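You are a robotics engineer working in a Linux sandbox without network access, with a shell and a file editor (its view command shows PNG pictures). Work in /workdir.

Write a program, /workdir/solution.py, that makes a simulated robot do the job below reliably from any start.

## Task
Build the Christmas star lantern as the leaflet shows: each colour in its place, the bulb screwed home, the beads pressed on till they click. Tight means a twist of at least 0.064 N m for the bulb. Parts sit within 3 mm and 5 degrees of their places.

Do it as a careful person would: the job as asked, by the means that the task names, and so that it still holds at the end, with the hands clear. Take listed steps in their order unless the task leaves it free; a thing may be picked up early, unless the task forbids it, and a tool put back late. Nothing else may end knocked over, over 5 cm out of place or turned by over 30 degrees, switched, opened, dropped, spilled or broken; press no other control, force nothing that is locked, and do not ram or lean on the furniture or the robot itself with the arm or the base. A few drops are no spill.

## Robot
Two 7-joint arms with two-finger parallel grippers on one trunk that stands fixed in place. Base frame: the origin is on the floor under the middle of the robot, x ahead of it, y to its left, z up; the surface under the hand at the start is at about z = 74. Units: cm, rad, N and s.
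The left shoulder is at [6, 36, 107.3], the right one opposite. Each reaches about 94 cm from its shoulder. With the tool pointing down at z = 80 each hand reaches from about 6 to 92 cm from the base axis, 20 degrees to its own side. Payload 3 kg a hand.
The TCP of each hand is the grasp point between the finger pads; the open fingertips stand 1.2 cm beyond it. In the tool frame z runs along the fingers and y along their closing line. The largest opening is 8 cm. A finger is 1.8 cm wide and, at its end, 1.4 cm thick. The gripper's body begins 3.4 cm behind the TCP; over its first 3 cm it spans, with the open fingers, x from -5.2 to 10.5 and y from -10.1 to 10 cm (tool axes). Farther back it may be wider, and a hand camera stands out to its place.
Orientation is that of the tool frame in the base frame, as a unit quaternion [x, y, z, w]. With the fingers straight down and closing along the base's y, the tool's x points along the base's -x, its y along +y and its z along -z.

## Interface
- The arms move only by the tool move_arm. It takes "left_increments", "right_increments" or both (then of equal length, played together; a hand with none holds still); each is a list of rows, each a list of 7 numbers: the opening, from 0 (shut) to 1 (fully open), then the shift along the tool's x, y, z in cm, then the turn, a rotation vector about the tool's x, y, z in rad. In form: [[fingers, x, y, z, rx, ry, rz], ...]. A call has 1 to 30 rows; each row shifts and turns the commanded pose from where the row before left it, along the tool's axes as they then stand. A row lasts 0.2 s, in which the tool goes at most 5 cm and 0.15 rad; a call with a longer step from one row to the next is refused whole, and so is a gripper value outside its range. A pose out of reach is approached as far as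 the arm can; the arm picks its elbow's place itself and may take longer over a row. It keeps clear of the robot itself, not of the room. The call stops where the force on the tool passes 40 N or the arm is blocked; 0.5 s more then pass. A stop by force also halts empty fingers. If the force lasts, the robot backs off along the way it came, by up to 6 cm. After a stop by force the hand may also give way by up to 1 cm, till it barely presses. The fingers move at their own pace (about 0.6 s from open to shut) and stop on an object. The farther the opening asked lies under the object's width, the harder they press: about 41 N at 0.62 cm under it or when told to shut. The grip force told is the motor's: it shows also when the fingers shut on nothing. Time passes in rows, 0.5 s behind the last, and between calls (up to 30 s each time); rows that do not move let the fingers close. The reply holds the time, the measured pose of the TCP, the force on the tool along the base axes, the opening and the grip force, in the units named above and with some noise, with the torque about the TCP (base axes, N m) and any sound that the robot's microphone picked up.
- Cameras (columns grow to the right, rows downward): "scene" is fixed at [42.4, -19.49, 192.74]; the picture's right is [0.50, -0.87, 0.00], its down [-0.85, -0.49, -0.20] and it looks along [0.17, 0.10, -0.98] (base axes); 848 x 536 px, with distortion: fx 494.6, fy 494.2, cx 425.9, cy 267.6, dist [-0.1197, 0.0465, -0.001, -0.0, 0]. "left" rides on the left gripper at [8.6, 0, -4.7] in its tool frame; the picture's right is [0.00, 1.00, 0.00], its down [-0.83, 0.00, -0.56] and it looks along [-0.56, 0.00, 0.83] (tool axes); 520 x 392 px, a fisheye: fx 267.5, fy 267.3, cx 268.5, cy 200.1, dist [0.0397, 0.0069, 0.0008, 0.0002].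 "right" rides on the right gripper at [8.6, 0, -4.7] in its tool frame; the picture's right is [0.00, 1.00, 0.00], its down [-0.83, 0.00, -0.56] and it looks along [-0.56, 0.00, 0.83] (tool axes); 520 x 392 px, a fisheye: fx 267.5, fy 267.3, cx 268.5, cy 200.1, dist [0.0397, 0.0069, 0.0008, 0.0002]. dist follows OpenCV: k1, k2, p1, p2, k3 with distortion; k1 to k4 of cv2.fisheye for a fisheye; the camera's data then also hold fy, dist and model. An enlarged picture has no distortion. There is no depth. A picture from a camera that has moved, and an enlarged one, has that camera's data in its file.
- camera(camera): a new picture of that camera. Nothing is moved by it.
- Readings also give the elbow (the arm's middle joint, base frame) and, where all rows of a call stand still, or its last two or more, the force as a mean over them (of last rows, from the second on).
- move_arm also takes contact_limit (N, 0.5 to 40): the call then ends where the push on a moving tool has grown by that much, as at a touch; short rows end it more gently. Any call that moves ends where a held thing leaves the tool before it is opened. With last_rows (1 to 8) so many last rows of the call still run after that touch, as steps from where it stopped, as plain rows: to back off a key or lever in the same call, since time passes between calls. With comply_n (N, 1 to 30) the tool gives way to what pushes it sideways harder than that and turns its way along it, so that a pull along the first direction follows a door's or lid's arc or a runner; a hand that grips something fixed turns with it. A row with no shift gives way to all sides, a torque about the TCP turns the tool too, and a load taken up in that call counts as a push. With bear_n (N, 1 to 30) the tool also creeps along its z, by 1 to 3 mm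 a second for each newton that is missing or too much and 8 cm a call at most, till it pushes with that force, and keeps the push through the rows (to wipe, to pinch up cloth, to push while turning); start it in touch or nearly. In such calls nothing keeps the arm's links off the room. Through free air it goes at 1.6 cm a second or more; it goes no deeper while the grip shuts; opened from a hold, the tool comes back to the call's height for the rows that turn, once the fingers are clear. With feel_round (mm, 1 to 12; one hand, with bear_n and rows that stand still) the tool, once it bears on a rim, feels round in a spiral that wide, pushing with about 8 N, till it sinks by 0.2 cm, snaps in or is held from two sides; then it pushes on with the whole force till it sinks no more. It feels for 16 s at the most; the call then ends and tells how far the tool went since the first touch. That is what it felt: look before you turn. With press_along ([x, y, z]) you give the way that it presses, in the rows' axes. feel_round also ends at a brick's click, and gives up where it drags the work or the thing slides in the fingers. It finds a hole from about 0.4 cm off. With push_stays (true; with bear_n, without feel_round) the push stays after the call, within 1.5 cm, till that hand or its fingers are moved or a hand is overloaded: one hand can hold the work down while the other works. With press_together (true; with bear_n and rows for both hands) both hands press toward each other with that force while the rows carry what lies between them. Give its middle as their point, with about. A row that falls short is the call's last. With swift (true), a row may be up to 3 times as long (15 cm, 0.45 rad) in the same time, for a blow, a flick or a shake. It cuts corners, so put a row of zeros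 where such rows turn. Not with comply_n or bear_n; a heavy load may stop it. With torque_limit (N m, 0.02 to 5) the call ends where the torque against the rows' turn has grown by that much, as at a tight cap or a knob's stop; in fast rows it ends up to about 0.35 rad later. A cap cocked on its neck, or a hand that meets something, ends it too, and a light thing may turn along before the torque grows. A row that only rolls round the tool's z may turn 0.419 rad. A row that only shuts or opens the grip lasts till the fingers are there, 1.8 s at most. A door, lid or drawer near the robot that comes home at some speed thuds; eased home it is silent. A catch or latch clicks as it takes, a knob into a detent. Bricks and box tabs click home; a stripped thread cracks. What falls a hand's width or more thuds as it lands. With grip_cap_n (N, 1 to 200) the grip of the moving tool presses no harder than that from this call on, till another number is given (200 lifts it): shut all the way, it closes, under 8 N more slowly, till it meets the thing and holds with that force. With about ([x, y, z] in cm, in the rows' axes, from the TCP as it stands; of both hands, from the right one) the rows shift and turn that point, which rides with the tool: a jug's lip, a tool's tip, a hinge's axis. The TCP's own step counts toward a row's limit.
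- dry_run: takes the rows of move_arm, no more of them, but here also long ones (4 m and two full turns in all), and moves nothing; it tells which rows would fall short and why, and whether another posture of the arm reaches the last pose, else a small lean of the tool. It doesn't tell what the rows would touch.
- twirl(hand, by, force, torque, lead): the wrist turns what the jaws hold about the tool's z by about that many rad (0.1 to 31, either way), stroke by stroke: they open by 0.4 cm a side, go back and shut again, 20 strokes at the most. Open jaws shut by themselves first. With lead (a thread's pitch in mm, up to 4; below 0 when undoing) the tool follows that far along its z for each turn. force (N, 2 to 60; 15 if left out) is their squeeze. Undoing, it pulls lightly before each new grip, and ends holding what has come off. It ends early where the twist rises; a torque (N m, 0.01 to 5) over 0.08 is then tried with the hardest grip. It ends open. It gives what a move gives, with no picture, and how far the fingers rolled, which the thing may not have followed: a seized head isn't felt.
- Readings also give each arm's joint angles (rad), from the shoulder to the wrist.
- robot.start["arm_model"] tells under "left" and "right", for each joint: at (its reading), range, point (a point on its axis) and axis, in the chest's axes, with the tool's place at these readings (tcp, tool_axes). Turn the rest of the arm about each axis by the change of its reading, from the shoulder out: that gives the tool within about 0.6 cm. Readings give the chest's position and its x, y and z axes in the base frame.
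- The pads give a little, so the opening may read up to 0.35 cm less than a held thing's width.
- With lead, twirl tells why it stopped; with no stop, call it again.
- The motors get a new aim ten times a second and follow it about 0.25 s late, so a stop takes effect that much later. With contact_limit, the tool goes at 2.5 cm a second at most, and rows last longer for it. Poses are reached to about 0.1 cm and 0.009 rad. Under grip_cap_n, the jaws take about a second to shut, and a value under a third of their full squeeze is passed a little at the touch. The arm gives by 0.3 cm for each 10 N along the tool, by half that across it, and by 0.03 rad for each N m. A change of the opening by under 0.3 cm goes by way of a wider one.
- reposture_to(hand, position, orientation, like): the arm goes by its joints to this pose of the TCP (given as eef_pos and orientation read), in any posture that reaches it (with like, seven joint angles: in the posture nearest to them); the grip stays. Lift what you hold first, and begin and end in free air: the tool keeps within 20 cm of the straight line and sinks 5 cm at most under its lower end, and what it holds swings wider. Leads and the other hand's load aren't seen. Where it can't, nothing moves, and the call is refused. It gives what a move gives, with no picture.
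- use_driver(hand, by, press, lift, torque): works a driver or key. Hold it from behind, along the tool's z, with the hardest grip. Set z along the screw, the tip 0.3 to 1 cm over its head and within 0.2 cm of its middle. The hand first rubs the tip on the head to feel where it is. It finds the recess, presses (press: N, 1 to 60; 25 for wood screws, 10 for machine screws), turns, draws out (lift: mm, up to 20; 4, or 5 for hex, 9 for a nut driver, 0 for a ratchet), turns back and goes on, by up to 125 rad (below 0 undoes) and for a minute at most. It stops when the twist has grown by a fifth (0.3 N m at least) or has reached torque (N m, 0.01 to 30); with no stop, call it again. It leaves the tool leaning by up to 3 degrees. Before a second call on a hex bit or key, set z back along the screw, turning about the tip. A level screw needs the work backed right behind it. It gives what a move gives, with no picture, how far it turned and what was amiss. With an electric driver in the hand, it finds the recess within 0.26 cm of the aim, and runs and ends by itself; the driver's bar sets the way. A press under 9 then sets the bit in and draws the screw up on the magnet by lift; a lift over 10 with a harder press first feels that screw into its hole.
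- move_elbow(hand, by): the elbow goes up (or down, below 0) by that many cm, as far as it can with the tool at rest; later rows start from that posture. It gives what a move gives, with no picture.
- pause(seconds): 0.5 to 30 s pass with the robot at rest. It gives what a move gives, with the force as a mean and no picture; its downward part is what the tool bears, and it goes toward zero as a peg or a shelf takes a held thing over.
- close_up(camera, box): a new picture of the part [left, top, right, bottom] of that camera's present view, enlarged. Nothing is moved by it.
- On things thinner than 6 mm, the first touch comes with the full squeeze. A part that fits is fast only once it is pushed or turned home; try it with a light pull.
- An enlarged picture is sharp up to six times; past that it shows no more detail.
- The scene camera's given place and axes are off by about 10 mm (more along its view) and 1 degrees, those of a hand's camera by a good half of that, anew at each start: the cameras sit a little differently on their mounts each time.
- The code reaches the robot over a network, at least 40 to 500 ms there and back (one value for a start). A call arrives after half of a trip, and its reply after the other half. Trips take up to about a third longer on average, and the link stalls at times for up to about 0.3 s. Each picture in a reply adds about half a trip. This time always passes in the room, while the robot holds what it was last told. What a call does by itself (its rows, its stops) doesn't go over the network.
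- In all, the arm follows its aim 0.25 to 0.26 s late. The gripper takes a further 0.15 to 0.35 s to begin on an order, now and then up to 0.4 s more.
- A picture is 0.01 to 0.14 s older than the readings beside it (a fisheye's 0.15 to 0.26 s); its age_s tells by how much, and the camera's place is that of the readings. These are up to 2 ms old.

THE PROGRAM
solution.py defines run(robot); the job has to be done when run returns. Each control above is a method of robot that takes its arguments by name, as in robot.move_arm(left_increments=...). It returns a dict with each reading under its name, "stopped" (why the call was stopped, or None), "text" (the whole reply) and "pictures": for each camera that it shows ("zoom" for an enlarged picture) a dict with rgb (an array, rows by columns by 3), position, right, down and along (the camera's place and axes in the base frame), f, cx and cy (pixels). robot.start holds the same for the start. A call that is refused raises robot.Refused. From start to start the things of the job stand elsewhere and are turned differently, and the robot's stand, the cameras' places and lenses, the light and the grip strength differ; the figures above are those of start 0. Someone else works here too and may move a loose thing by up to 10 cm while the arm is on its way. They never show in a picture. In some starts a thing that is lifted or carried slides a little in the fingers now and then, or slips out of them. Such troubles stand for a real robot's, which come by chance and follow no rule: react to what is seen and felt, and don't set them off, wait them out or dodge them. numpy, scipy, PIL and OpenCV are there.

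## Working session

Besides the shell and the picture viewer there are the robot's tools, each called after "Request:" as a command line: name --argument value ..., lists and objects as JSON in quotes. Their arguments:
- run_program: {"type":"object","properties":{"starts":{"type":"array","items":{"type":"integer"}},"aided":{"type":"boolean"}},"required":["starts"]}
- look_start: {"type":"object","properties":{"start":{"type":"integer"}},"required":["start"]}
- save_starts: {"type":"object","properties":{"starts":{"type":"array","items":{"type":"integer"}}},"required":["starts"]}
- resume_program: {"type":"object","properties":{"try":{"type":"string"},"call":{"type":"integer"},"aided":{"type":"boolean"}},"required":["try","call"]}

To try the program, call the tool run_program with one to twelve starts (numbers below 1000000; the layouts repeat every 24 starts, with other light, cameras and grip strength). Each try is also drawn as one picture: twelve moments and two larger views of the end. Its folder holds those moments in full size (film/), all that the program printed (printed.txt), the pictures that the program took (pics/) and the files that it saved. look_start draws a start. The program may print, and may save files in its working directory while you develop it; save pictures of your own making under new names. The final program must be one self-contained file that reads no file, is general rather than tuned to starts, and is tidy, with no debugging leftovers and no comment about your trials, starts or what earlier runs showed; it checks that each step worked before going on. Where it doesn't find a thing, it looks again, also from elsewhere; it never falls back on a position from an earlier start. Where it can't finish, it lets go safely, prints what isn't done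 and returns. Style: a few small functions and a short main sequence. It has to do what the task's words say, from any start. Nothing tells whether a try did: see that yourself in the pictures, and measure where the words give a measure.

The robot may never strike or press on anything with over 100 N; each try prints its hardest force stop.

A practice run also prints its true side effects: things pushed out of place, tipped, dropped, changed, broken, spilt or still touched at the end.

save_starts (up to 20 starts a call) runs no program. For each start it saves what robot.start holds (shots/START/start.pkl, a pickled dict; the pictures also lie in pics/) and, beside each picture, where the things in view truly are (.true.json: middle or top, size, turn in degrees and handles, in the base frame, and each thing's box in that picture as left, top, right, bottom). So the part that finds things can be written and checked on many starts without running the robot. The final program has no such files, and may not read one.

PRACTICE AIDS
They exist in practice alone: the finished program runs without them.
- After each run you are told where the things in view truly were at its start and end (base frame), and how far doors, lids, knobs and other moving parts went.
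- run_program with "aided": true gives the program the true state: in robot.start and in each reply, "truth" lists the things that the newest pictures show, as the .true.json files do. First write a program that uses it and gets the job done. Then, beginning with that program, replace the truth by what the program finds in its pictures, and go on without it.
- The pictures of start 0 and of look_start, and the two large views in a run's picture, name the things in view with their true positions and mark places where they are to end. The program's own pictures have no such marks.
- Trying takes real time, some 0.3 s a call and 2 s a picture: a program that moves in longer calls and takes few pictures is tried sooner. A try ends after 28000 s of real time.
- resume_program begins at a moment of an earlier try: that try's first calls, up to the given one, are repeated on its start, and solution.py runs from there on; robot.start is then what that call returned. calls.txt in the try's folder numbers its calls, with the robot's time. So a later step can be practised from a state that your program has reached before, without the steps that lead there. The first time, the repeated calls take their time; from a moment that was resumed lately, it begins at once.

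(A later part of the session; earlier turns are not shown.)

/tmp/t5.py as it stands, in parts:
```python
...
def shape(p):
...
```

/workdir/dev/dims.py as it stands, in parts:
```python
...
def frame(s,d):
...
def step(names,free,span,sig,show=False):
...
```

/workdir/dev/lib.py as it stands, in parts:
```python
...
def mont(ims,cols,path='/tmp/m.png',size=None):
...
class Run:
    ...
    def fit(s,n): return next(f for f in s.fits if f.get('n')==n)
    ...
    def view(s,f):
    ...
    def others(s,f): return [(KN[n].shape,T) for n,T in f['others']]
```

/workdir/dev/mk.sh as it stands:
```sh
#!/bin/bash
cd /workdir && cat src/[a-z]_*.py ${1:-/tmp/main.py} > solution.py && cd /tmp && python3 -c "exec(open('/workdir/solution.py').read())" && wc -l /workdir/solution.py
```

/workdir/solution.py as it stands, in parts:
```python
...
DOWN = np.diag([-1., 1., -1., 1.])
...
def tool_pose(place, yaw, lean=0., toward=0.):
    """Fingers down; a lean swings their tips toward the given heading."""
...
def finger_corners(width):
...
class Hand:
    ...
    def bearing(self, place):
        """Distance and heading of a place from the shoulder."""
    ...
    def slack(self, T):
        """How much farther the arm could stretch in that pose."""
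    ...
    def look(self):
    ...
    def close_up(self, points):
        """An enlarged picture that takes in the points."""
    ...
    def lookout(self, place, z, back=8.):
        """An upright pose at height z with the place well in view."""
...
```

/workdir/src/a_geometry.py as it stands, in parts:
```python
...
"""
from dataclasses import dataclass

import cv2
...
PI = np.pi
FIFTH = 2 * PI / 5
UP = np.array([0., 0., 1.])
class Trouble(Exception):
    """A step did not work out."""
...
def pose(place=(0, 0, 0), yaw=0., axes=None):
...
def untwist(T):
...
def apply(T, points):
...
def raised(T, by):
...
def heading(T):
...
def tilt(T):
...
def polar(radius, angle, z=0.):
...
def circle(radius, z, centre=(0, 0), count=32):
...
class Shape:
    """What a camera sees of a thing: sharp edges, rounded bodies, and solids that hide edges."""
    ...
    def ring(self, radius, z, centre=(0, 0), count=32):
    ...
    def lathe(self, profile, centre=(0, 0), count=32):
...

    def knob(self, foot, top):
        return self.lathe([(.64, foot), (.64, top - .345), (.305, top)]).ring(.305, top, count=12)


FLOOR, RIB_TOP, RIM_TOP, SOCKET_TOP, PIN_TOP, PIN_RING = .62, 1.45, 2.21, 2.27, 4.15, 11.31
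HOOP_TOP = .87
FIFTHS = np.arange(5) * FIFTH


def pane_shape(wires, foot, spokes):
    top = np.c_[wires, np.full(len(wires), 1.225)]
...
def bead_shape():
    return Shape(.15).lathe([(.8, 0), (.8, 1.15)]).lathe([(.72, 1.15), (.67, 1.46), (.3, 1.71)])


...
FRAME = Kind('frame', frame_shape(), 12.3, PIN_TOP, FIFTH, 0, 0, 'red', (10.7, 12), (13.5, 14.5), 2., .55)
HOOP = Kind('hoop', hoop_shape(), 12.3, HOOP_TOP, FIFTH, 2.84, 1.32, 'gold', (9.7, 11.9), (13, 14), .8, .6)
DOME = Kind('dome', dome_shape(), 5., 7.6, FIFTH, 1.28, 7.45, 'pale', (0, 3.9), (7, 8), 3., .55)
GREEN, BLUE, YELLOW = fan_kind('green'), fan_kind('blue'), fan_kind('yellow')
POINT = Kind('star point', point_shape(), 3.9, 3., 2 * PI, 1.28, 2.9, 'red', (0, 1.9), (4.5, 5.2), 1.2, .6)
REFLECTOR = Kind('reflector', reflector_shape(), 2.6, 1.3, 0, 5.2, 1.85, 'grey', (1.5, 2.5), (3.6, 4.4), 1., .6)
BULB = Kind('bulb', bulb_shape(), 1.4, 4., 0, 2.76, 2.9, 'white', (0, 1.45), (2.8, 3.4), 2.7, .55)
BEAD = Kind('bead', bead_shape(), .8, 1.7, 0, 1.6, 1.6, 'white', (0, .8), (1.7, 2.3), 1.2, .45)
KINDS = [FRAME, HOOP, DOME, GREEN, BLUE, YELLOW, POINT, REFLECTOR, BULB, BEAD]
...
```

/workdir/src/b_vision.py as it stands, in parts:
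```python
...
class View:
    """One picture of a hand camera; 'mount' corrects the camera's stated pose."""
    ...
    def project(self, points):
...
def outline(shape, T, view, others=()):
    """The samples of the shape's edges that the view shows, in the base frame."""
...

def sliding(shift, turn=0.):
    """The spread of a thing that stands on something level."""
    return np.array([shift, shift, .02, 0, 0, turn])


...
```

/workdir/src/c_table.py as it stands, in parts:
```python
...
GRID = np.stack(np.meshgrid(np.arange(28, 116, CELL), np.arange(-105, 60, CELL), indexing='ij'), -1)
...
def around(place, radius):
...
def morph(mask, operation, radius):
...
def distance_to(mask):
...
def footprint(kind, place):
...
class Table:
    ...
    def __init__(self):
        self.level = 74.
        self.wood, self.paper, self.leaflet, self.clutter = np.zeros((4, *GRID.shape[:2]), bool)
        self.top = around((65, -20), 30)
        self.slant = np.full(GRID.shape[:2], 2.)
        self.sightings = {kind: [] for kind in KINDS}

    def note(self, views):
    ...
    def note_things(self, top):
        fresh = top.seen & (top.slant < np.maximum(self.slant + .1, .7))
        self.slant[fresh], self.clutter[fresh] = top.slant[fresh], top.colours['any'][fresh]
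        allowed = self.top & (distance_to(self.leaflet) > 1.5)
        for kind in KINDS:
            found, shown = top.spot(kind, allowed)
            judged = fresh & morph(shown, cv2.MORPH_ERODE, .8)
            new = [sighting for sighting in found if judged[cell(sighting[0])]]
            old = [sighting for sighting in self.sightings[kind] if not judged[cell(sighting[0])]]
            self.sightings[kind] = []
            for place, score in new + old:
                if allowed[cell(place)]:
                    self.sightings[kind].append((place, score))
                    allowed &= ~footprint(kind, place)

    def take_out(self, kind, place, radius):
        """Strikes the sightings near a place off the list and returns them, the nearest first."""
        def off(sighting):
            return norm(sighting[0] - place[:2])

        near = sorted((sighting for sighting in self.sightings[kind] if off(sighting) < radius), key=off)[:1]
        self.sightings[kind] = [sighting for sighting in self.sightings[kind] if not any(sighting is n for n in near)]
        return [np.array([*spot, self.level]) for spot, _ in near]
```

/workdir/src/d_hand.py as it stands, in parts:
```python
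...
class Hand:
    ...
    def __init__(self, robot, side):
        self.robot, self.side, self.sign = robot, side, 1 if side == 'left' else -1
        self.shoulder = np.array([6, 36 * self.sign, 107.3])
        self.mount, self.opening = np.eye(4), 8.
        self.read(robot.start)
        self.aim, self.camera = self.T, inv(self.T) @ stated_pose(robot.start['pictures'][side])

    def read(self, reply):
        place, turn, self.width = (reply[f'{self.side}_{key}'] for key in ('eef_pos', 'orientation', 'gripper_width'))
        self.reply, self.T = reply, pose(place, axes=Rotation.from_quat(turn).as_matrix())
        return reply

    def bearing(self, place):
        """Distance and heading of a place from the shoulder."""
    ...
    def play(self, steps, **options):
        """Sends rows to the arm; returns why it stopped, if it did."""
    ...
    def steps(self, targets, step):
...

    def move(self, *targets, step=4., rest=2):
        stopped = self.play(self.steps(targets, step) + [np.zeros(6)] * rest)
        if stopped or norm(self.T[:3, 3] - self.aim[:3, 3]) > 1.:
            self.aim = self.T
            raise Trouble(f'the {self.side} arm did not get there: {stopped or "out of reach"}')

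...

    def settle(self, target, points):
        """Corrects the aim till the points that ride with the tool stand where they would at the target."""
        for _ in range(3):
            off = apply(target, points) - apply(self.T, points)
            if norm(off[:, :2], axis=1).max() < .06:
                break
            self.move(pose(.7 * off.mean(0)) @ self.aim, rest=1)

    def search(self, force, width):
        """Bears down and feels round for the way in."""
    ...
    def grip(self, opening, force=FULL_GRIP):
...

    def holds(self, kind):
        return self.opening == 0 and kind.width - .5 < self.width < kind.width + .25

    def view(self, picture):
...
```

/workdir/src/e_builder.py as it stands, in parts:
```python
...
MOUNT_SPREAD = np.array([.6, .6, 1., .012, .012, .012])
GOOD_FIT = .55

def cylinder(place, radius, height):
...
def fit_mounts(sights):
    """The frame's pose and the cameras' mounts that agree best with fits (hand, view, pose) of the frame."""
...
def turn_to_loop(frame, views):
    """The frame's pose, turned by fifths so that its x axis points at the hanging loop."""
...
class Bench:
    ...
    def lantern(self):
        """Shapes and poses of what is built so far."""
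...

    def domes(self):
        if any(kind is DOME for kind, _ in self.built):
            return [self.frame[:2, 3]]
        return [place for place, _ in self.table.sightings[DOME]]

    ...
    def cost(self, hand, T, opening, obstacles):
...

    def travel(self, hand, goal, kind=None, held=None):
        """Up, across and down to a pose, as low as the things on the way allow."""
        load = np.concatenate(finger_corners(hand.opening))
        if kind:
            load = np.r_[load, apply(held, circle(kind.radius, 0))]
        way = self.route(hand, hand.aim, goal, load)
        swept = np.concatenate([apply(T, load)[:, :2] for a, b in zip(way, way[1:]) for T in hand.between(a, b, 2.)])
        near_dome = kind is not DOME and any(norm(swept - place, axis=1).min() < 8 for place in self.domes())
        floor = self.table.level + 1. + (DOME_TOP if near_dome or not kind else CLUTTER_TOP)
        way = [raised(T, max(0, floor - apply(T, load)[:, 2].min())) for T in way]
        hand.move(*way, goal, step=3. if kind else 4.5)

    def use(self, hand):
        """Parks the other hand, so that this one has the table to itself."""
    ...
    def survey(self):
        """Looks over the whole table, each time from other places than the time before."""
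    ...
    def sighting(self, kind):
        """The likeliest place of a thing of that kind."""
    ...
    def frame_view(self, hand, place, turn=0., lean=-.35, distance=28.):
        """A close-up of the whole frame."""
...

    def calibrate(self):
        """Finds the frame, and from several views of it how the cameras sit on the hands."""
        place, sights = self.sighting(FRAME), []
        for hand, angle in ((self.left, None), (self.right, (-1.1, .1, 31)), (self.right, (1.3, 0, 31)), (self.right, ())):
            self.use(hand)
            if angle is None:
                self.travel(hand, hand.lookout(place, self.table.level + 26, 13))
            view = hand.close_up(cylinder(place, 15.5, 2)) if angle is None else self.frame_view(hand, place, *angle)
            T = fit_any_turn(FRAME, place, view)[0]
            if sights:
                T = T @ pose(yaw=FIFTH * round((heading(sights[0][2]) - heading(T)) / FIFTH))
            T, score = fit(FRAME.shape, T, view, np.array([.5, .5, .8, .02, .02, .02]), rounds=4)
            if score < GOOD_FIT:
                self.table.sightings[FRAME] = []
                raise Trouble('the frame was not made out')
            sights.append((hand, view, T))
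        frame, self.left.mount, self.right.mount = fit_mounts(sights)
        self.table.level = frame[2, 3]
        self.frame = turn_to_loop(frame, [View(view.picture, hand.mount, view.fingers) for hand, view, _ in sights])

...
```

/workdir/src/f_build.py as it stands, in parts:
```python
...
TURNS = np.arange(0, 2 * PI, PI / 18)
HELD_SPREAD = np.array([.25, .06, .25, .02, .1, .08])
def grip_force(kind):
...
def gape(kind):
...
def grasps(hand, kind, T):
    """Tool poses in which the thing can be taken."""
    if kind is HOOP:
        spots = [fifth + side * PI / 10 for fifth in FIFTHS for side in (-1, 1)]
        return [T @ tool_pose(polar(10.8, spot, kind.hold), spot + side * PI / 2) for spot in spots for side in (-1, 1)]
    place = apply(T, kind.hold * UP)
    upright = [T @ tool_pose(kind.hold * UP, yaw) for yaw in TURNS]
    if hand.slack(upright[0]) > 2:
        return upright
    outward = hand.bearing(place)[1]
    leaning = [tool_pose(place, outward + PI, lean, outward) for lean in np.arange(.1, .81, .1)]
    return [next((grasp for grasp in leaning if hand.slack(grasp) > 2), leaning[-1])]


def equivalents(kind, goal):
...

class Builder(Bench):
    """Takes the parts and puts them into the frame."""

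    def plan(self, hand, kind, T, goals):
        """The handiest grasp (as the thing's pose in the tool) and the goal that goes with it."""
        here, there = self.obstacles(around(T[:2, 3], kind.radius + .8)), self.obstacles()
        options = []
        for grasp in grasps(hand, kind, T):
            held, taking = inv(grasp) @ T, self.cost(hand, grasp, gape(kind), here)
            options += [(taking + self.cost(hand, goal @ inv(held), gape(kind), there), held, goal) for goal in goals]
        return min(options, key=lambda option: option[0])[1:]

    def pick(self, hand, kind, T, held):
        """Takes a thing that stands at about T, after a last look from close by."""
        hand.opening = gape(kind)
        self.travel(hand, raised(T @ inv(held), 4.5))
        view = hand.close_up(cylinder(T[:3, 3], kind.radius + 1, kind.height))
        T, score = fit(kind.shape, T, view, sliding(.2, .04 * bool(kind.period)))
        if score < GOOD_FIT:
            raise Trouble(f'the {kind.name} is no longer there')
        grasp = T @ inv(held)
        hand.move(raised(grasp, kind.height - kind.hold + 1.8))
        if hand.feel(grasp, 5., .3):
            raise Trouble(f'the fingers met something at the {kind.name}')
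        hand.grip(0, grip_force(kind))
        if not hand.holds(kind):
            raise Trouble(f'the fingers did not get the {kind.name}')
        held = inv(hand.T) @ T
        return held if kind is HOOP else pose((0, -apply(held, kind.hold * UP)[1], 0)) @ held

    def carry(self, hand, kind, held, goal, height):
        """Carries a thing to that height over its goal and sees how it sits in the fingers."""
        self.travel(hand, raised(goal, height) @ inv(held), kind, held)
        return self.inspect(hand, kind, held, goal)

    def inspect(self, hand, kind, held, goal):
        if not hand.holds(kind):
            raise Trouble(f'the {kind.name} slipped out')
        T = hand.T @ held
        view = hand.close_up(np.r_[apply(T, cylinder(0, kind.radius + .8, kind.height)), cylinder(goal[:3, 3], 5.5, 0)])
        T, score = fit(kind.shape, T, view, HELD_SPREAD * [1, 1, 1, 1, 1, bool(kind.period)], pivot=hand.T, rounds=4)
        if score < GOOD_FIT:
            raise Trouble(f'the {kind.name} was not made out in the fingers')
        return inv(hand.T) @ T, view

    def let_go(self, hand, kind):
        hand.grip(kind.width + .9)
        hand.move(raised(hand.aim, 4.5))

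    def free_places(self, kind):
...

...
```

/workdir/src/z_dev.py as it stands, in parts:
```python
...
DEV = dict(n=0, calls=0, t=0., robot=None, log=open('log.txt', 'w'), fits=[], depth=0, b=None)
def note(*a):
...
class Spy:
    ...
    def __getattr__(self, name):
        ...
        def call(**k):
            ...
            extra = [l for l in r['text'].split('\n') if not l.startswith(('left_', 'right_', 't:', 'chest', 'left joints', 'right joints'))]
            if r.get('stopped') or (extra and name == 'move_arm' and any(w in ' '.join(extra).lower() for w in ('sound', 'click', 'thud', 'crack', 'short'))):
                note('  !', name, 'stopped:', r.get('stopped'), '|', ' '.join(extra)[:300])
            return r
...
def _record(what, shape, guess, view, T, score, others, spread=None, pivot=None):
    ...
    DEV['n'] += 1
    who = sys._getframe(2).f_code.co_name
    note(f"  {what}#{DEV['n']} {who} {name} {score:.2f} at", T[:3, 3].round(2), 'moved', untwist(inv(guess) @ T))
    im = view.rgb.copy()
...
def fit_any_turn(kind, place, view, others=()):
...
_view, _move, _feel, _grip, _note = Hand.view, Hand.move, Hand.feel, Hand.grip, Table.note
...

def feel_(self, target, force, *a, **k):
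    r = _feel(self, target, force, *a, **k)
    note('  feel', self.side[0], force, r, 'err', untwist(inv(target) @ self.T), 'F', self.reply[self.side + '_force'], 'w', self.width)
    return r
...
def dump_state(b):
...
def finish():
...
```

```bash
cd /workdir; python3 - <<'E'
import re
p='src/a_geometry.py'; s=open(p).read()
s=s.replace("""    return Shape(.15).lathe([(.8, 0), (.8, 1.15)]).lathe([(.72, 1.15), (.67, 1.46), (.3, 1.71)])
""","""    shape = Shape(.12).lathe([(.81, 0), (.81, 1.05)]).ring(.81, 1.05)
    return shape.lathe([(.725, 1.05), (.725, 1.32), (.48, 1.62), (.35, 1.75)])
""")
s=s.replace("""    def knob(self, foot, top):
        return self.lathe([(.64, foot), (.64, top - .345), (.305, top)]).ring(.305, top, count=12)
""","""    def knob(self, foot, top):
        return self.lathe([(.64, foot), (.64, top - .345), (.305, top)]).ring(.305, top, count=12)

    def add(self, other, T):
        rows = np.reshape(other.edges, (-1, 7))
        self.edges += list(np.c_[apply(T, rows[:, :3]), rows[:, 3:6] @ T[:3, :3].T, rows[:, 6]])
        self.bodies += [apply(T, body) for body in other.bodies]
        self.solids += [planes @ inv(T) for planes in other.solids]
        return self
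""")
open(p,'w').write(s)
E
cat > /tmp/a.py <<'E'
exec(open('/workdir/dev/lib.py').read())
for d in ['011_start0','011_start1','011_start10','011_start12','011_start2','011_start22','011_start23','011_start4']:
    r=Run(d); print(d)
    for f in r.fits:
        if f.get('name')=='bead' and f['spread'] is not None and f['who'] in('inspect',):
            v=r.view(f); T,sc=fit(BEAD.shape,f['guess'],v,f['spread'],r.others(f),f['pivot'],4)
            print(' ',f['n'],f['who'],'old %.2f new %.2f'%(f['score'],sc),(apply(inv(f['tool']),T[:3,3])-apply(inv(f['tool']),f['guess'][:3,3])).round(2),(apply(inv(f['tool']),f['T'][:3,3])-apply(inv(f['tool']),f['guess'][:3,3])).round(2),'tilt %.3f'%tilt(inv(f['guess'])@T))
E
python3 /tmp/a.py
cat > /tmp/b.py <<'E'
exec(open('/workdir/dev/lib.py').read())
for d in ['011_start0','011_start1','011_start10','011_start22']:
    r=Run(d); print(d)
    for f in [f for f in r.fits if f.get('who')=='check_frame'][::2]:
        v=r.view(f); o=r.others(f)
        sh=Shape().add(FRAME.shape,np.eye(4))
        for s,T in o[:-1]: sh.add(s,inv(f['guess'])@T)
        t=time.time(); T,sc=fit(sh,f['guess'],v,f['spread'],o[-1:]); t=time.time()-t
        print(' ',f['n'],len(o),f['others'][-1][0][:5],'old %.2f new %.2f'%(f['score'],sc),untwist(inv(f['T'])@T)[[0,1,2,5]],'%.2fs'%t)
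E
python3 /tmp/b.py
```

```text
011_start0
  23 inspect old 0.70 new 0.54 [-0.27  0.02  0.26] [-0.16  0.01  0.09] tilt 0.097
  29 inspect old 0.64 new 0.48 [-0.04  0.02 -0.04] [-0.18  0.01  0.08] tilt 0.016
  35 inspect old 0.67 new 0.49 [-0.39  0.02  0.27] [-0.3   0.03  0.18] tilt 0.010
  43 inspect old 0.52 new 0.41 [-0.18  0.01  0.2 ] [-0.11  0.02  0.13] tilt 0.041
011_start1
011_start10
  25 inspect old 0.75 new 0.53 [-0.09  0.08 -0.04] [-0.24  0.08  0.07] tilt 0.022
  31 inspect old 0.79 new 0.52 [-0.37 -0.    0.26] [-0.16  0.02  0.08] tilt 0.050
  37 inspect old 0.63 new 0.53 [-0.07  0.04 -0.03] [-0.23  0.04  0.08] tilt 0.037
  43 inspect old 0.71 new 0.47 [-0.16  0.05  0.02] [-0.24  0.05  0.09] tilt 0.020
011_start12
  23 inspect old 0.69 new 0.44 [-0.35  0.05  0.26] [-0.16  0.05  0.07] tilt 0.017
  29 inspect old 0.71 new 0.46 [-0.4   0.05  0.29] [-0.23  0.06  0.11] tilt 0.009
  35 inspect old 0.71 new 0.38 [ 0.1   0.03 -0.27] [-0.28  0.08  0.06] tilt 0.019
  41 inspect old 0.67 new 0.46 [-0.26 -0.    0.28] [-0.14  0.07  0.1 ] tilt 0.063
  47 inspect old 0.66 new 0.43 [-0.36  0.    0.25] [-0.19  0.04  0.07] tilt 0.061
011_start2
011_start22
011_start23
011_start4
  23 inspect old 0.66 new 0.45 [-0.32  0.04  0.28] [-0.16  0.05  0.1 ] tilt 0.032
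  29 inspect old 0.70 new 0.38 [ 0.04  0.06 -0.05] [-0.17  0.06  0.06] tilt 0.085
  35 inspect old 0.64 new 0.41 [-0.41  0.01  0.29] [-0.24  0.05  0.11] tilt 0.018
  41 inspect old 0.60 new 0.45 [-0.04  0.03 -0.04] [-0.17  0.02  0.06] tilt 0.019
  47 inspect old 0.68 new 0.37 [-0.34  0.01  0.11] [-0.31  0.02  0.12] tilt 0.063
011_start0
  12 1 dome old 0.75 new 0.75 [-0. -0. -0. -0.] 0.22s
  18 2 hoop old 0.70 new 0.66 [-0.001 -0.017  0.013  0.002] 0.29s
  24 3 bead old 0.72 new 0.62 [-0.016 -0.028 -0.002  0.   ] 0.24s
  30 4 bead old 0.70 new 0.68 [ 0.019 -0.02   0.011  0.008] 0.18s
  36 5 bead old 0.72 new 0.69 [ 0.006 -0.001  0.008  0.002] 0.24s
011_start1
  12 1 star  old 0.71 new 0.71 [-0. -0.  0.  0.] 0.19s
  18 2 star  old 0.68 new 0.66 [ 0.004  0.01  -0.029 -0.001] 0.14s
  24 3 star  old 0.78 new 0.74 [ 0.004  0.012 -0.008  0.001] 0.27s
  33 4 green old 0.67 new 0.64 [-0.026  0.005 -0.015  0.003] 0.21s
  39 5 blue  old 0.72 new 0.68 [ 0.006  0.027 -0.015  0.003] 0.24s
  45 6 yello old 0.70 new 0.57 [ 0.007 -0.    -0.007  0.002] 0.27s
  54 7 blue  old 0.74 new 0.65 [ 0.039 -0.017 -0.03   0.001] 0.27s
  60 8 dome old 0.72 new 0.59 [ 0.034  0.011 -0.011  0.001] 0.37s
011_start10
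  12 1 dome old 0.76 new 0.76 [-0. -0. -0.  0.] 0.21s
  18 2 hoop old 0.71 new 0.67 [-0.026  0.037 -0.003 -0.001] 0.33s
  26 3 bead old 0.70 new 0.62 [ 0.037 -0.02  -0.002  0.002] 0.14s
  32 4 bead old 0.61 new 0.49 [ 0.109 -0.032  0.013  0.006] 0.27s
  38 5 bead old 0.74 new 0.72 [ 0.017 -0.062  0.044  0.003] 0.25s
  44 6 bead old 0.70 new 0.69 [ 0.032 -0.006  0.012 -0.001] 0.24s
011_start22
  12 1 star  old 0.78 new 0.78 [ 0. -0.  0. -0.] 0.23s
  18 2 star  old 0.75 new 0.68 [-0.013  0.019 -0.021  0.   ] 0.12s
  24 3 star  old 0.77 new 0.75 [ 0.002  0.013 -0.009  0.001] 0.21s
  33 4 green old 0.72 new 0.66 [-0.021 -0.006 -0.015 -0.001] 0.22s
  42 5 yello old 0.71 new 0.66 [ 0.003  0.009 -0.005 -0.   ] 0.27s
  51 6 blue  old 0.71 new 0.60 [ 0.046 -0.026 -0.015  0.001] 0.33s
  57 7 dome old 0.72 new 0.67 [ 0.032  0.001 -0.     0.002] 0.55s
```

```bash
cd /workdir; cat > /tmp/a.py <<'E'
exec(open('/workdir/dev/lib.py').read())
ims=[]
for d,ns in [('011_start12',(23,35,47)),('011_start4',(23,29,41))]:
    r=Run(d)
    for n in ns:
        f=r.fit(n); v=r.view(f)
        c=v.project(apply(f['guess'],[0,0,.9])).astype(int)
        def crop(im): return cv2.resize(im[max(0,c[1]-75):c[1]+75,c[0]-70:c[0]+70],None,fx=2.2,fy=2.2,interpolation=cv2.INTER_CUBIC)
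        a=crop(v.rgb); b=a.copy()
        for u in v.project(outline(BEAD.shape,f['guess'],v)[:,:3]):
            q=(u-[c[0]-70,max(0,c[1]-75)]+.5)*2.2-.5; cv2.circle(b,(int(round(q[0])),int(round(q[1]))),1,(0,255,0),-1)
        ims+=[a,b]
mont(ims,4)
E
python3 /tmp/a.py
```

```text
(no output)
```

View /tmp/m.png

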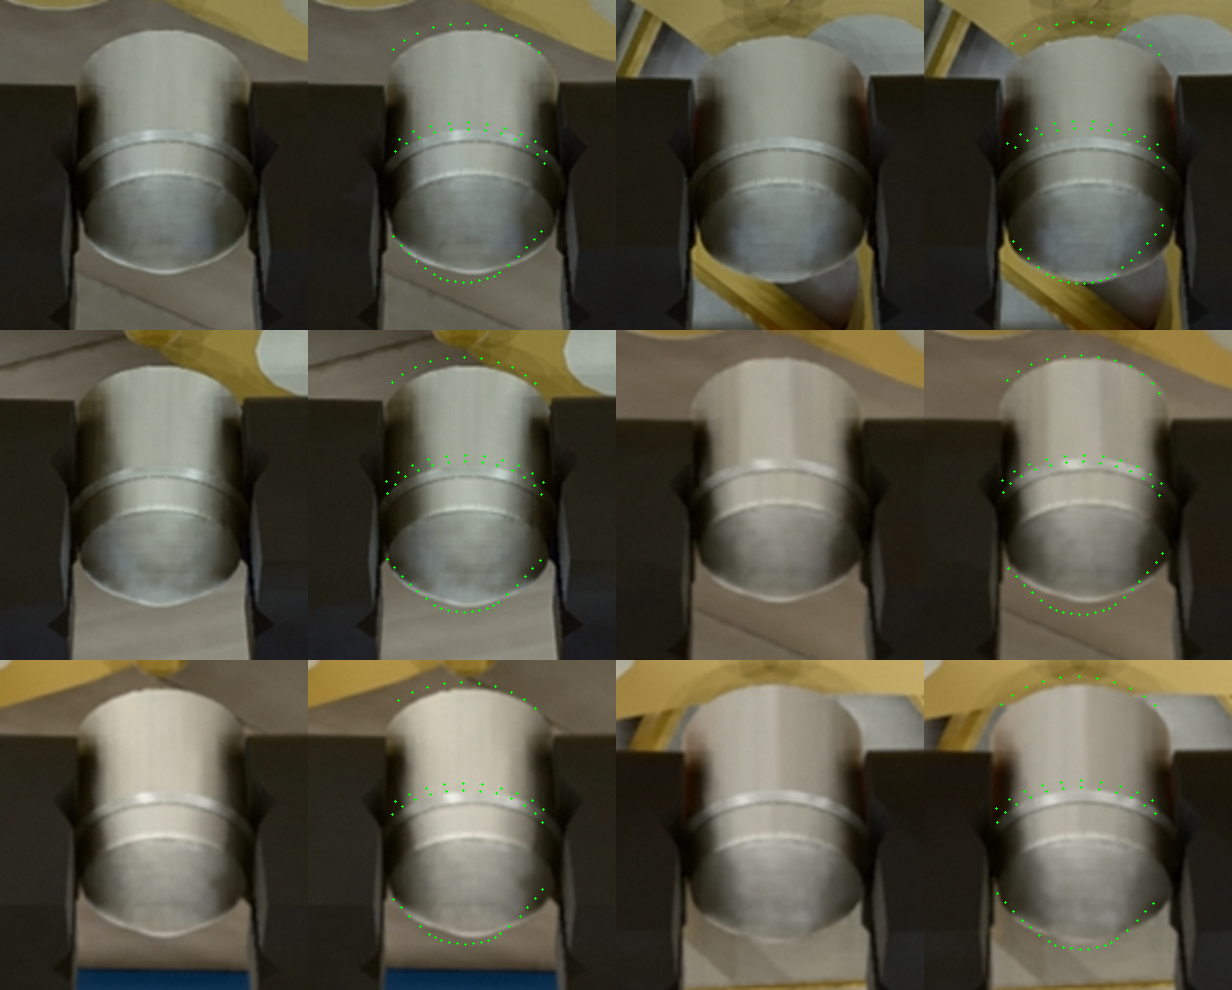

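```bash
cd /workdir; cat > /tmp/a.py <<'E'
exec(open('/workdir/dev/lib.py').read())
from scipy.optimize import minimize
data=[]
for d in ['011_start0','011_start10','011_start12','011_start4']:
    r=Run(d)
    for f in r.fits:
        if f.get('name')=='bead' and f['who'] in('inspect','pick') and f['score']>.5:
            data.append((f['who'],r.view(f),f['guess'] if f['who']=='inspect' else f['T'],f['tool']))
print(len(data))
def shape(p):
    r0,h0,r1,h1,r2,h2=p
    return Shape(.12).lathe([(r0,0),(r0,h0)]).ring(r0,h0).ring(r1,h1).lathe([(r1,h0),(r1,h1),(r2,h2)])
def ev(p,show=False):
    sh=shape(p); out=[]
    for who,v,T,tool in data:
        U,sc=fit(sh,T,v,np.array([.08,.08,.01,0,0,0]),rounds=2); out.append(sc)
        if show: print(who,'%.2f'%sc,(apply(inv(tool),U[:3,3])-apply(inv(tool),T[:3,3])).round(2))
    return -np.mean(out)
p=np.array([.79,1.05,.715,1.35,.25,1.7]); best=ev(p); print(best)
for st in(.04,.02,.02,.01):
    for i in range(6):
        for sg in(1,-1):
            while True:
                q=p.copy(); q[i]+=sg*st*(2 if i==4 else 1); e=ev(q)
                if e<best: p,best=q,e
                else: break
    print(p,best,flush=True)
ev(p,True)
E
timeout 560 python3 /tmp/a.py
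```

```text
37
-0.49291775629098644
[0.83  1.05  0.715 1.35  0.25  1.66 ] -0.5202616141319598
[0.81  1.05  0.715 1.35  0.29  1.66 ] -0.6316518141083362
[0.81  1.05  0.715 1.35  0.29  1.66 ] -0.6316518141083362
[0.81  1.05  0.705 1.36  0.31  1.66 ] -0.6526485642235798
pick 0.71 [-0.06 -0.    0.  ]
inspect 0.60 [-0.07  0.02 -0.  ]
pick 0.77 [-0.05 -0.    0.  ]
inspect 0.58 [-0.11  0.03 -0.  ]
pick 0.75 [-0.05 -0.    0.  ]
inspect 0.62 [-0.1   0.06 -0.  ]
pick 0.77 [-0.05 -0.01  0.  ]
inspect 0.44 [0.02 0.05 0.  ]
pick 0.58 [-0.01  0.01 -0.01]
pick 0.74 [-0.06 -0.    0.  ]
inspect 0.54 [-0.17  0.09 -0.01]
pick 0.74 [-0.07  0.    0.  ]
inspect 0.56 [-0.1   0.02 -0.  ]
pick 0.76 [-0.06 -0.    0.  ]
inspect 0.48 [-0.15  0.05 -0.01]
pick 0.80 [-0.06  0.    0.  ]
inspect 0.61 [-0.16  0.05 -0.  ]
pick 0.75 [-0.06  0.   -0.  ]
inspect 0.57 [-0.09  0.06 -0.  ]
pick 0.76 [-0.06 -0.    0.  ]
inspect 0.59 [-0.09  0.08  0.  ]
pick 0.74 [-0.06  0.    0.  ]
inspect 0.57 [-0.2   0.06 -0.01]
pick 0.77 [-0.04 -0.   -0.  ]
inspect 0.58 [-0.03  0.08 -0.  ]
pick 0.77 [-0.06  0.    0.  ]
inspect 0.56 [-0.12  0.04 -0.  ]
pick 0.79 [-0.06  0.   -0.  ]
inspect 0.50 [-0.04  0.06  0.  ]
pick 0.78 [-0.06 -0.    0.  ]
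inspect 0.54 [-0.1   0.08 -0.  ]
pick 0.77 [-0.06  0.    0.  ]
inspect 0.56 [-0.11  0.04 -0.  ]
pick 0.79 [-0.04  0.   -0.  ]
inspect 0.48 [-0.11  0.02 -0.01]
pick 0.73 [-0.06  0.    0.  ]
inspect 0.49 [-0.17  0.04 -0.  ]
```

```bash
cd /workdir; python3 - <<'E'
p='src/a_geometry.py'; s=open(p).read()
s=s.replace("""    shape = Shape(.12).lathe([(.81, 0), (.81, 1.05)]).ring(.81, 1.05)
    return shape.lathe([(.725, 1.05), (.725, 1.32), (.48, 1.62), (.35, 1.75)])
""","""    shape = Shape(.12).lathe([(.81, 0), (.81, 1.05)]).ring(.81, 1.05).ring(.705, 1.36)
    return shape.lathe([(.705, 1.05), (.705, 1.36), (.31, 1.66)])
""")
open(p,'w').write(s)

p='src/c_table.py'; s=open(p).read()
s=s.replace("""        self.sightings = {kind: [] for kind in KINDS}
""","""        self.sightings = {kind: [] for kind in KINDS}
""")
open(p,'w').write(s)

p='src/d_hand.py'; s=open(p).read()
s=s.replace("""        self.mount, self.opening = np.eye(4), 8.
""","""        self.mount, self.opening, self.clicked = np.eye(4), 8., False
        self.kind, self.held = None, None   # what the fingers hold, and its pose in the tool frame
""")
s=s.replace("""        self.reply, self.T = reply, pose(place, axes=Rotation.from_quat(turn).as_matrix())
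        return reply
""","""        self.reply, self.T = reply, pose(place, axes=Rotation.from_quat(turn).as_matrix())
        self.clicked |= bool(re.search('heard:.*(snap|click)', reply.get('text', '')))
        return reply
""")
a=s.index("    def move(self"); b=s.index("    def settle(")
s=s[:a]+'''    def miss(self):
        return norm(self.T[:3, 3] - self.aim[:3, 3])

    def move(self, *targets, step=4., rest=2):
        for _ in range(3):
            stopped = self.play(self.steps(targets, step) + [np.zeros(6)] * rest)
            if self.miss() > .35:
                self.read(self.robot.pause(seconds=.6))
            if stopped or self.miss() <= .35:
                break
            self.aim, targets = self.T, targets[-1:]
        if stopped or norm(self.T[:3, 3] - targets[-1][:3, 3]) > 1.:
            raise Trouble(f'the {self.side} arm did not get there: {stopped or "out of reach"}')

    def feel(self, *targets, force=5., step=.15):
        """Goes slowly through the poses; tells whether it met something on the way."""
        return bool(self.play(self.steps(targets, step) + [np.zeros(6)], contact_limit=force))

'''+s[b:]
s=s.replace('''    def holds(self, kind):
        return self.opening == 0 and kind.width - .5 < self.width < kind.width + .25
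''','''    def holds(self):
        return self.kind is not None and self.kind.width - .5 < self.width < self.kind.width + .25

    def load(self):
        """The pose of the held thing."""
        return self.T @ self.held

    def let_go(self, rise=4.5):
        self.kind = None
        if self.opening == 0:
            self.grip(self.width + 1.)
        self.move(raised(self.aim, rise))

    def twirl(self, by):
        """Turns the bulb between the fingers; tells whether its twist rose."""
        self.read(self.robot.twirl(hand=self.side, by=by, force=15, torque=.075, lead=2.5 * np.sign(by)))
        self.aim, self.opening = self.T, self.width
        return bool(self.reply['stopped'])

    def twist_felt(self, readings):
        """The mean torque on the wrist about the upright."""
        return np.mean([self.read(self.robot.pause(seconds=.5))[self.side + '_wrist_torque'][2] for _ in range(readings)])
''')
open(p,'w').write(s)
p='src/a_geometry.py'; s=open(p).read()
s=s.replace("from dataclasses import dataclass\n","import re\nfrom dataclasses import dataclass\n")
open(p,'w').write(s)
E
grep -n "twirl" -A3 runs/01[0-1]*/log.txt runs/00[89]*/log.txt | sed 's/  */ /g' | cut -c1-520 | head -20; python3 -c "
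import pickle;d=pickle.load(open('/workdir/shots/0/start.pkl','rb'));print(list(d))"
```

```text
runs/008_start21/log.txt:83:[52 214s] ! twirl stopped: the twist at the wrist rose to the torque asked for | fingers rolled: 3.595 strokes: 4 stopped: the twist at the wrist rose to the torque asked for
runs/008_start21/log.txt-84-[52 214s] t: 213.8
runs/008_start21/log.txt-85-left_eef_pos: [35.97, 50.06, 107.95]
runs/008_start21/log.txt-86-left_orientation: [-0.215, 0.977, -0.001, 0.0]
['stopped', 'text', 't', 'left_eef_pos', 'left_orientation', 'left_force', 'left_wrist_torque', 'left_gripper_width', 'left_gripper_force', 'left_joint angles', 'left_elbow', 'right_eef_pos', 'right_orientation', 'right_force', 'right_wrist_torque', 'right_gripper_width', 'right_gripper_force', 'right_joint angles', 'right_elbow', 'chest position', 'chest axes', 'pictures', 'arm_model']
```

```bash
cd /workdir; python3 - <<'E'
p='src/a_geometry.py'; s=open(p).read()
a=s.index("\n    def add(self, other, T):"); b=s.index("\n\nFLOOR, RIB_TOP")
s=s[:a]+s[b:]
open(p,'w').write(s)

p='src/b_vision.py'; s=open(p).read()
s=s.replace('''def sliding(shift''','''def fit_near_or_far(shape, guess, view, spread, others=(), pivot=None):
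    """A fit close to the guess, unless one farther off is clearly better."""
    near, far = (fit(shape, guess, view, spread * scale, others, pivot, 4) for scale in (.3, 2.))
    return far if far[1] > near[1] + .08 else near


def sliding(shift''')
open(p,'w').write(s)

p='src/c_table.py'; s=open(p).read()
a=s.index("    def take_out(")
s=s[:a]+'''    def near(self, kind, place):
        """Where a thing of that kind was seen close to the place, if one was."""
        spots = sorted((spot for spot, _ in self.sightings[kind]), key=lambda spot: norm(spot - place[:2]))
        return np.array([*spots[0], self.level]) if spots and norm(spots[0] - place[:2]) < 4 else None

    def strike(self, kind, place):
        self.sightings[kind] = [found for found in self.sightings[kind] if norm(found[0] - place[:2]) > kind.radius + .7]
'''
s=s.replace("""        self.wood, self.paper, self.leaflet, self.clutter = np.zeros((4, *GRID.shape[:2]), bool)
""","""        self.wood, self.paper, self.leaflet, self.clutter, self.lantern = np.zeros((5, *GRID.shape[:2]), bool)
""")
s=s.replace("""                    allowed &= ~footprint(kind, place)
""","""                    allowed &= ~footprint(kind, place)
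            allowed &= ~self.lantern
""")
open(p,'w').write(s)

p='src/e_builder.py'; s=open(p).read()
s=s.replace('''    def domes(self):
        if any(kind is DOME for kind, _ in self.built):
''','''    def has(self, kind):
        return any(kind is built for built, _ in self.built)

    def domes(self):
        if self.has(DOME):
''')
s=s.replace('''    def travel(self, hand, goal, kind=None, held=None):
        """Up, across and down to a pose, as low as the things on the way allow."""
        load = np.concatenate(finger_corners(hand.opening))
        if kind:
            load = np.r_[load, apply(held, circle(kind.radius, 0))]
''','''    def travel(self, hand, goal):
        """Up, across and down to a pose, as low as the things on the way allow."""
        kind, load = hand.kind, np.concatenate(finger_corners(hand.opening))
        if kind:
            load = np.r_[load, apply(hand.held, circle(kind.radius, 0))]
''')
a=s.index("    def calibrate(")
s=s[:a]+'''    def sight_frame(self, hand, view, place, like, spread):
        """Fits the frame, which may wear the hoop, turned by fifths to the heading 'like' if there is one."""
        kind, level = (HOOP, RIM_TOP) if self.has(HOOP) else (FRAME, 0.)
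        T = raised(fit_any_turn(kind, place + level * UP, view)[0], -level)
        if like is not None:
            T = T @ pose(yaw=FIFTH * round((heading(like) - heading(T)) / FIFTH))
        T, score = fit(FRAME.shape, T, view, spread, [(kind.shape, T @ seat) for kind, seat in self.built], rounds=4)
        if score < (FAIR_FIT if self.built else GOOD_FIT):
            self.table.sightings[kind] = []
            raise Trouble('the frame was not made out')
        return hand, view, T

    def calibrate(self):
        """Finds the frame, and from several views of it how the cameras sit on the hands."""
        place, spread = self.sighting(FRAME), np.array([.5, .5, .8, .02, .02, .02])
        hand = self.use(self.left)
        self.travel(hand, hand.lookout(place, self.table.level + 26, 13))
        sights = [self.sight_frame(hand, hand.close_up(cylinder(place, 15.5, 2)), place, None, spread)]
        hand = self.use(self.right)
        for angle in ((-1.1, .1, 31), (1.3, 0, 31), ()):
            sights.append(self.sight_frame(hand, self.frame_view(hand, place, *angle), place, sights[0][2], spread))
        frame, self.left.mount, self.right.mount = fit_mounts(sights)
        self.table.level = frame[2, 3]
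        self.set_frame(turn_to_loop(frame, [View(view.picture, hand.mount, view.fingers) for hand, view, _ in sights]))

    def set_frame(self, T):
        self.frame, self.table.lantern = T, around(T[:2, 3], 13.2)

    def check_frame(self, view, others=(), play=.1):
        """Follows a small shift of the frame; tells whether it was found."""
        T, score = fit(FRAME.shape, self.frame, view, sliding(play, .08 * play), [*self.lantern(), *others])
        if score > FAIR_FIT:
            self.set_frame(T)
        return score > FAIR_FIT

    def locate_frame(self):
        """Measures the frame from above, after a search if it has been moved; returns the view."""
        hand = self.use(self.right)
        view = self.frame_view(hand, self.frame[:3, 3])
        if self.check_frame(view, play=.4):
            return view
        self.table.lantern[:] = False
        self.survey()
        place, hand = self.sighting(HOOP if self.has(HOOP) else FRAME), self.use(self.right)
        views = [self.frame_view(hand, place, *angle) for angle in ((1.3, 0, 31), ())]
        self.set_frame(turn_to_loop(self.sight_frame(hand, views[1], place, self.frame, sliding(.2, .02))[2], views))
        return views[1]

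    def hand_for(self, place):
        right, left = self.right.bearing(place)[0], self.left.bearing(place)[0]
        return self.right if right < max(77.5, left) else self.left

    def find(self, kind):
        """Goes and measures a loose thing of that kind; returns the hand that is over it and its pose."""
        for _ in range(6):
            place = self.sighting(kind)
            hand = self.use(self.hand_for(place))
            obstacles = self.obstacles()
            poses = [hand.lookout(place, self.table.level + 18 + kind.radius, back) for back in (6, 9, 12, 15)]
            self.travel(hand, min(poses, key=lambda T: round(self.cost(hand, T, 8, obstacles), 1)))
            self.table.note([hand.look()])
            place = self.table.near(kind, place)
            if place is not None:
                T, score = fit_any_turn(kind, place, hand.close_up(cylinder(place, kind.radius + 1.2, kind.height)))
                if score > GOOD_FIT:
                    return hand, T
                self.table.strike(kind, place)
        raise Trouble(f'no {kind.name} was made out')
'''
s=s.replace("GOOD_FIT = .55","GOOD_FIT, FAIR_FIT = .55, .45")
open(p,'w').write(s)

p='src/f_build.py'; s=open(p).read()
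a=s.index("class Builder(Bench):")
s=s[:a]+'''class Builder(Bench):
    """Takes the parts and puts them into the frame."""

    origin = None       # where the part in hand was taken from
    stray = None        # the pose of a part that was let go of in the frame and is not in its seat

    def plan(self, hand, kind, T, goals):
        """The handiest grasp (as the thing's pose in the tool) and the goal that goes with it."""
        here, there = self.obstacles(around(T[:2, 3], kind.radius + .8)), self.obstacles()
        options = []
        for grasp in grasps(hand, kind, T):
            held, taking = inv(grasp) @ T, self.cost(hand, grasp, gape(kind), here)
            options += [(taking + self.cost(hand, goal @ inv(held), gape(kind), there), held, goal) for goal in goals]
        return min(options, key=lambda option: option[0])[1:]

    def pick(self, hand, kind, T, held):
        """Takes a thing that stands at about T, after a last look from close by."""
        hand.opening = gape(kind)
        self.travel(hand, raised(T @ inv(held), 4.5))
        view = hand.close_up(cylinder(T[:3, 3], kind.radius + 1, kind.height))
        T, score = fit(kind.shape, T, view, sliding(.2, .04 * bool(kind.period)))
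        if score < FAIR_FIT:
            raise Trouble(f'the {kind.name} is no longer there')
        grasp = T @ inv(held)
        hand.move(raised(grasp, kind.height - kind.hold + 1.8))
        if hand.feel(grasp, step=.3) and hand.T[2, 3] > grasp[2, 3] + .3:
            raise Trouble(f'the fingers met something at the {kind.name}')
        hand.grip(0, grip_force(kind))
        held = inv(hand.T) @ T
        hand.kind, hand.held = kind, held if kind is HOOP else pose((0, -apply(held, kind.hold * UP)[1], 0)) @ held
        if not hand.holds():
            raise Trouble(f'the fingers did not get the {kind.name}')
        self.origin = T
        self.table.strike(kind, T[:2, 3])

    def carry(self, hand, goal, height):
        """Carries a thing to that height over its goal and sees how it sits in the fingers; returns the view."""
        kind = hand.kind
        self.travel(hand, raised(goal, height) @ inv(hand.held))
        if not hand.holds():
            raise Trouble(f'the {kind.name} slipped out')
        view = hand.close_up(np.r_[apply(hand.load(), cylinder(0, kind.radius + .8, kind.height)), cylinder(goal[:3, 3], 5.5, 0)])
        spread = HELD_SPREAD * [1, 1, 1, 1, 1, bool(kind.period)]
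        T, score = fit_near_or_far(kind.shape, hand.load(), view, spread, pivot=hand.T)
        if score > .35:
            hand.held = inv(hand.T) @ T
        return view

    def put_down(self, hand, goal):
        self.carry(hand, goal, 2.2)
        hand.move(raised(goal, .7) @ inv(hand.held))
        hand.feel(raised(goal, -.15) @ inv(hand.held), force=2.5, step=.08)
        self.table.sightings[hand.kind].append((goal[:2, 3], 2.))
        hand.let_go()

    def free_place(self, kind):
        """A roomy bare place on the table that both hands reach with ease."""
        room = distance_to(~self.table.top | morph(self.table.clutter, cv2.MORPH_OPEN, .4) | (self.table.slant > 1))
        reach = np.maximum(*(norm(GRID - hand.shoulder[:2], axis=-1) for hand in (self.left, self.right)))
        merit = np.minimum(room, kind.radius + 4) - .02 * reach - np.maximum(0, reach - 74) - (GRID[..., 0] < 42) * 9
        return np.array([*GRID.reshape(-1, 2)[merit.argmax()], self.table.level])

    def fetch(self, kind):
        """Finds a thing of that kind, first moved to a free place if the right hand cannot take it from above."""
        for _ in range(4):
            hand, T = self.find(kind)
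            if hand is self.right and any(hand.slack(G) > 1.9 and tilt(G @ DOWN) < .05 for G in grasps(hand, kind, T)):
                return T
            place = self.free_place(kind)
            held, goal = self.plan(hand, kind, T, [pose(place, heading(T) + turn) for turn in TURNS[::3]])
            self.pick(hand, kind, T, held)
            self.put_down(hand, goal)
        raise Trouble(f'the {kind.name} could not be brought within reach')

    def shortfall(self, hand, seat):
        off = untwist(inv(self.frame @ seat) @ hand.load())
        note('  off', off)
        return off[2]

    def lower(self, hand, seat):
        """Carries the part over its seat and feels it down; tells whether it went in."""
        def over(z, inset=0.):
            return self.frame @ seat @ pose((-inset, 0, z - seat[2, 3])) @ inv(hand.held)

        kind, way = hand.kind, WAYS[hand.kind]
        view = self.carry(hand, self.frame @ seat, way.hover - seat[2, 3])
        if not self.check_frame(view, [(kind.shape, hand.load())]):
            raise Trouble('the frame is no longer where it was')
        entry = over(way.entry, way.inset)
        hand.move(over(way.hover, way.inset), raised(entry, .5), step=1.5, rest=1)
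        if hand.feel(entry):
            return False
        hand.settle(entry, apply(hand.held, circle(min(kind.radius, 2), 0, count=8)))
        self.shortfall(hand, seat)
        fix = hand.aim @ inv(entry)
        path = [over(1.75, way.inset), over(1.6, .03)] * bool(way.inset) + [over(seat[2, 3] + way.end)]
        hand.feel(*(fix @ T for T in path), step=.1)
        if self.shortfall(hand, seat) > way.short:
            hand.search(8, 2.5)
        return self.shortfall(hand, seat) < way.short and hand.holds()

    def screw_home(self, hand):
        """Twirls the bulb in, then twists on in small steps till the wrist feels that it is tight."""
        start = hand.aim
        if not any(hand.twirl(25) for _ in range(2)):
            raise Trouble('the bulb does not take in its thread')
        hand.move(pose(hand.aim[:3, 3], axes=start[:3, :3]))
        idle = hand.twist_felt(8)
        hand.grip(0, grip_force(BULB))
        for _ in range(16):
            hand.move(hand.aim @ pose(yaw=.03), rest=1)
            felt = hand.twist_felt(2) - idle
            note('  twist', felt)
            if felt > .07:
                felt = hand.twist_felt(8) - idle
                note('  twist8', felt)
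                if felt > TIGHT:
                    return
        raise Trouble('the bulb does not get tight')

    def press_on(self, hand, seat):
        for force in (20., 30.):
            hand.feel(raised(hand.aim, -self.shortfall(hand, seat) - force / 25), force=force, step=.1)
            note('  clicked', hand.clicked)
            if hand.clicked:
                return
        raise Trouble('the bead does not click')

    def sits(self, kind, seat, view):
        """Tells whether the view shows the part in its seat, and notes where it lies if it does not."""
        goal, spread = self.frame @ seat, np.array([.2, .2, .3, .08, .08, .04 * bool(kind.period)])
        T, score = fit_near_or_far(kind.shape, goal, view, spread, [(FRAME.shape, self.frame), *self.lantern()])
        off = untwist(inv(goal) @ T)
        note(f'sits {kind.name} {score:.2f} {off}')
        seated = score > FAIR_FIT and norm(off[:2]) < WAYS[kind].play and abs(off[2]) < .22 and norm(off[3:]) < .07
        self.stray = T if score > FAIR_FIT and not seated else None
        return seated

    def verify(self, hand, kind, seat):
        goal = self.frame @ seat
        view = hand.close_up(cylinder(goal[:3, 3], max(6.5, kind.radius + 1), kind.height))
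        if not (self.check_frame(view, [(kind.shape, goal)]) and self.sits(kind, seat, view)):
            if not self.sits(kind, seat, self.locate_frame()):
                raise Trouble(f'the {kind.name} is not in its seat')

    def install(self, kind, seat):
        T = self.fetch(kind) if self.stray is None else self.stray
        hand, self.stray = self.use(self.right), None
        held, goal = self.plan(hand, kind, T, equivalents(kind, self.frame @ seat))
        seat = inv(self.frame) @ goal
        self.pick(hand, kind, T, held)
        hand.clicked = False
        if not any(self.lower(hand, seat) for _ in range(3)):
            raise Trouble(f'the {kind.name} does not go in')
        hand.kind = None
        if kind is BULB:
            self.screw_home(hand)
        if kind is BEAD:
            self.press_on(hand, seat)
        hand.let_go()
        if kind is BULB:
            self.locate_frame()
        self.verify(hand, kind, seat)
        self.built.append((kind, seat))

    def recover(self):
        """Empties the hands and looks where the frame is."""
        for hand in (self.left, self.right):
            if hand.holds():
                self.put_down(hand, self.origin)
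            elif hand.aim[2, 3] < self.table.level + 12:
                hand.let_go()
            hand.kind = None
        if self.frame is not None:
            self.locate_frame()

    def persist(self, step, *arguments):
        """Does a step, again and again if mishaps get in its way."""
        for attempt in range(ATTEMPTS):
            try:
                if attempt:
                    self.recover()
                return step(*arguments)
            except Trouble as trouble:
                note('TROUBLE', trouble)
                print(f'Mishap: {trouble}.')
        raise Trouble('too many mishaps')

    def withdraw(self):
        for hand in (self.left, self.right):
            if hand.holds():
                self.put_down(hand, self.origin)
            elif hand.opening == 0:
                hand.let_go()
        self.use(self.left)
        self.use(self.right)


@dataclass
class Way:
    """How a part goes into its seat; 'hover' and 'entry' are heights of its foot in the frame."""
    hover: float
    entry: float
    short: float = .3       # it is in when it stands less than this over its seat
    end: float = -.1        # how far over its seat it is guided
    inset: float = 0.       # it passes the rim this much nearer the middle
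    play: float = .28       # how far off it may sit


ATTEMPTS, TIGHT = 5, .105
WAYS = {REFLECTOR: Way(3.4, 2.6, .5, .3), BULB: Way(3.6, 2.6, 1.05), POINT: Way(4.2, 2.4),
        **dict.fromkeys((GREEN, BLUE, YELLOW), Way(4.6, 2.5, inset=.2)),
        DOME: Way(6.2, 2.2), HOOP: Way(5.2, 4.5), BEAD: Way(5.2, 4.5, .6)}
STEPS = [(REFLECTOR, pose(FLOOR * UP)), (BULB, pose(UP)),
         *((POINT, pose(polar(6.12, turn, FLOOR), turn)) for turn in FIFTHS),
         *((kind, pose(polar(7.745, turn, FLOOR), turn))
           for kind, turn in zip((GREEN, BLUE, YELLOW, BLUE, GREEN), FIFTHS + FIFTH / 2)),
         (DOME, pose(FLOOR * UP, FIFTH / 2)), (HOOP, pose(RIM_TOP * UP)),
         *((BEAD, pose(polar(PIN_RING, turn, RIM_TOP + HOOP_TOP))) for turn in FIFTHS)]
'''
s=s.replace("""    leaning = [tool_pose(place, outward + PI, lean, outward) for lean in np.arange(.1, .81, .1)]
""","""    leaning = [tool_pose(place + .35 * lean * UP, outward + PI, lean, outward) for lean in np.arange(.1, .81, .1)]
""")
open(p,'w').write(s)

p='src/z_dev.py'; s=open(p).read()
s=s.replace("""            if r.get('stopped') or (extra and name == 'move_arm' and any(w in ' '.join(extra).lower() for w in ('sound', 'click', 'thud', 'crack', 'short'))):
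                note('  !', name, 'stopped:', r.get('stopped'), '|', ' '.join(extra)[:300])""",
"""            extra = ' '.join(extra).replace('the force on the tool changed by as much as was asked', 'TOUCH').replace("; the commanded pose now lies on the row's line, as far along as the tool got", '')
            if extra and name not in ('camera', 'close_up'):
                note('  !', name, extra[:300], [x for x in r if x not in self.start] if name == 'twirl' else '')""")
s=s.replace("""def feel_(self, target, force, *a, **k):
    r = _feel(self, target, force, *a, **k)
    note('  feel', self.side[0], force, r, 'err', untwist(inv(target) @ self.T),""","""def feel_(self, *t, **k):
    r = _feel(self, *t, **k)
    note('  feel', self.side[0], k, r, 'err', untwist(inv(t[-1]) @ self.T),""")
s=s.replace("""    who = sys._getframe(2).f_code.co_name
""","""    fr = sys._getframe(2)
    while fr.f_code.co_name in ('<genexpr>', 'fit_near_or_far'):
        fr = fr.f_back
    who = fr.f_code.co_name
""")
open(p,'w').write(s)
E
cat > /tmp/main.py <<'E'


def run(robot):
    b = Builder(Spy(robot))
    try:
        b.survey()
        b.persist(b.calibrate)
        note('frame', untwist(b.frame), untwist(b.left.mount), untwist(b.right.mount))
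        for kind, seat in STEPS:
            dump_state(b)
            note('=====', kind.name)
            b.persist(b.install, kind, seat)
        b.withdraw()
        b.locate_frame()
        print('DONE', DEV['t'])
    except Exception:
        note(traceback.format_exc())
        print(traceback.format_exc()[-300:])
    finish()
E
cp /tmp/main.py dev/main_full.py; dev/mk.sh; python3 -m pyflakes solution.py 2>&1 | head
```

```text
1337 /workdir/solution.py
python3.13: No module named pyflakes
```

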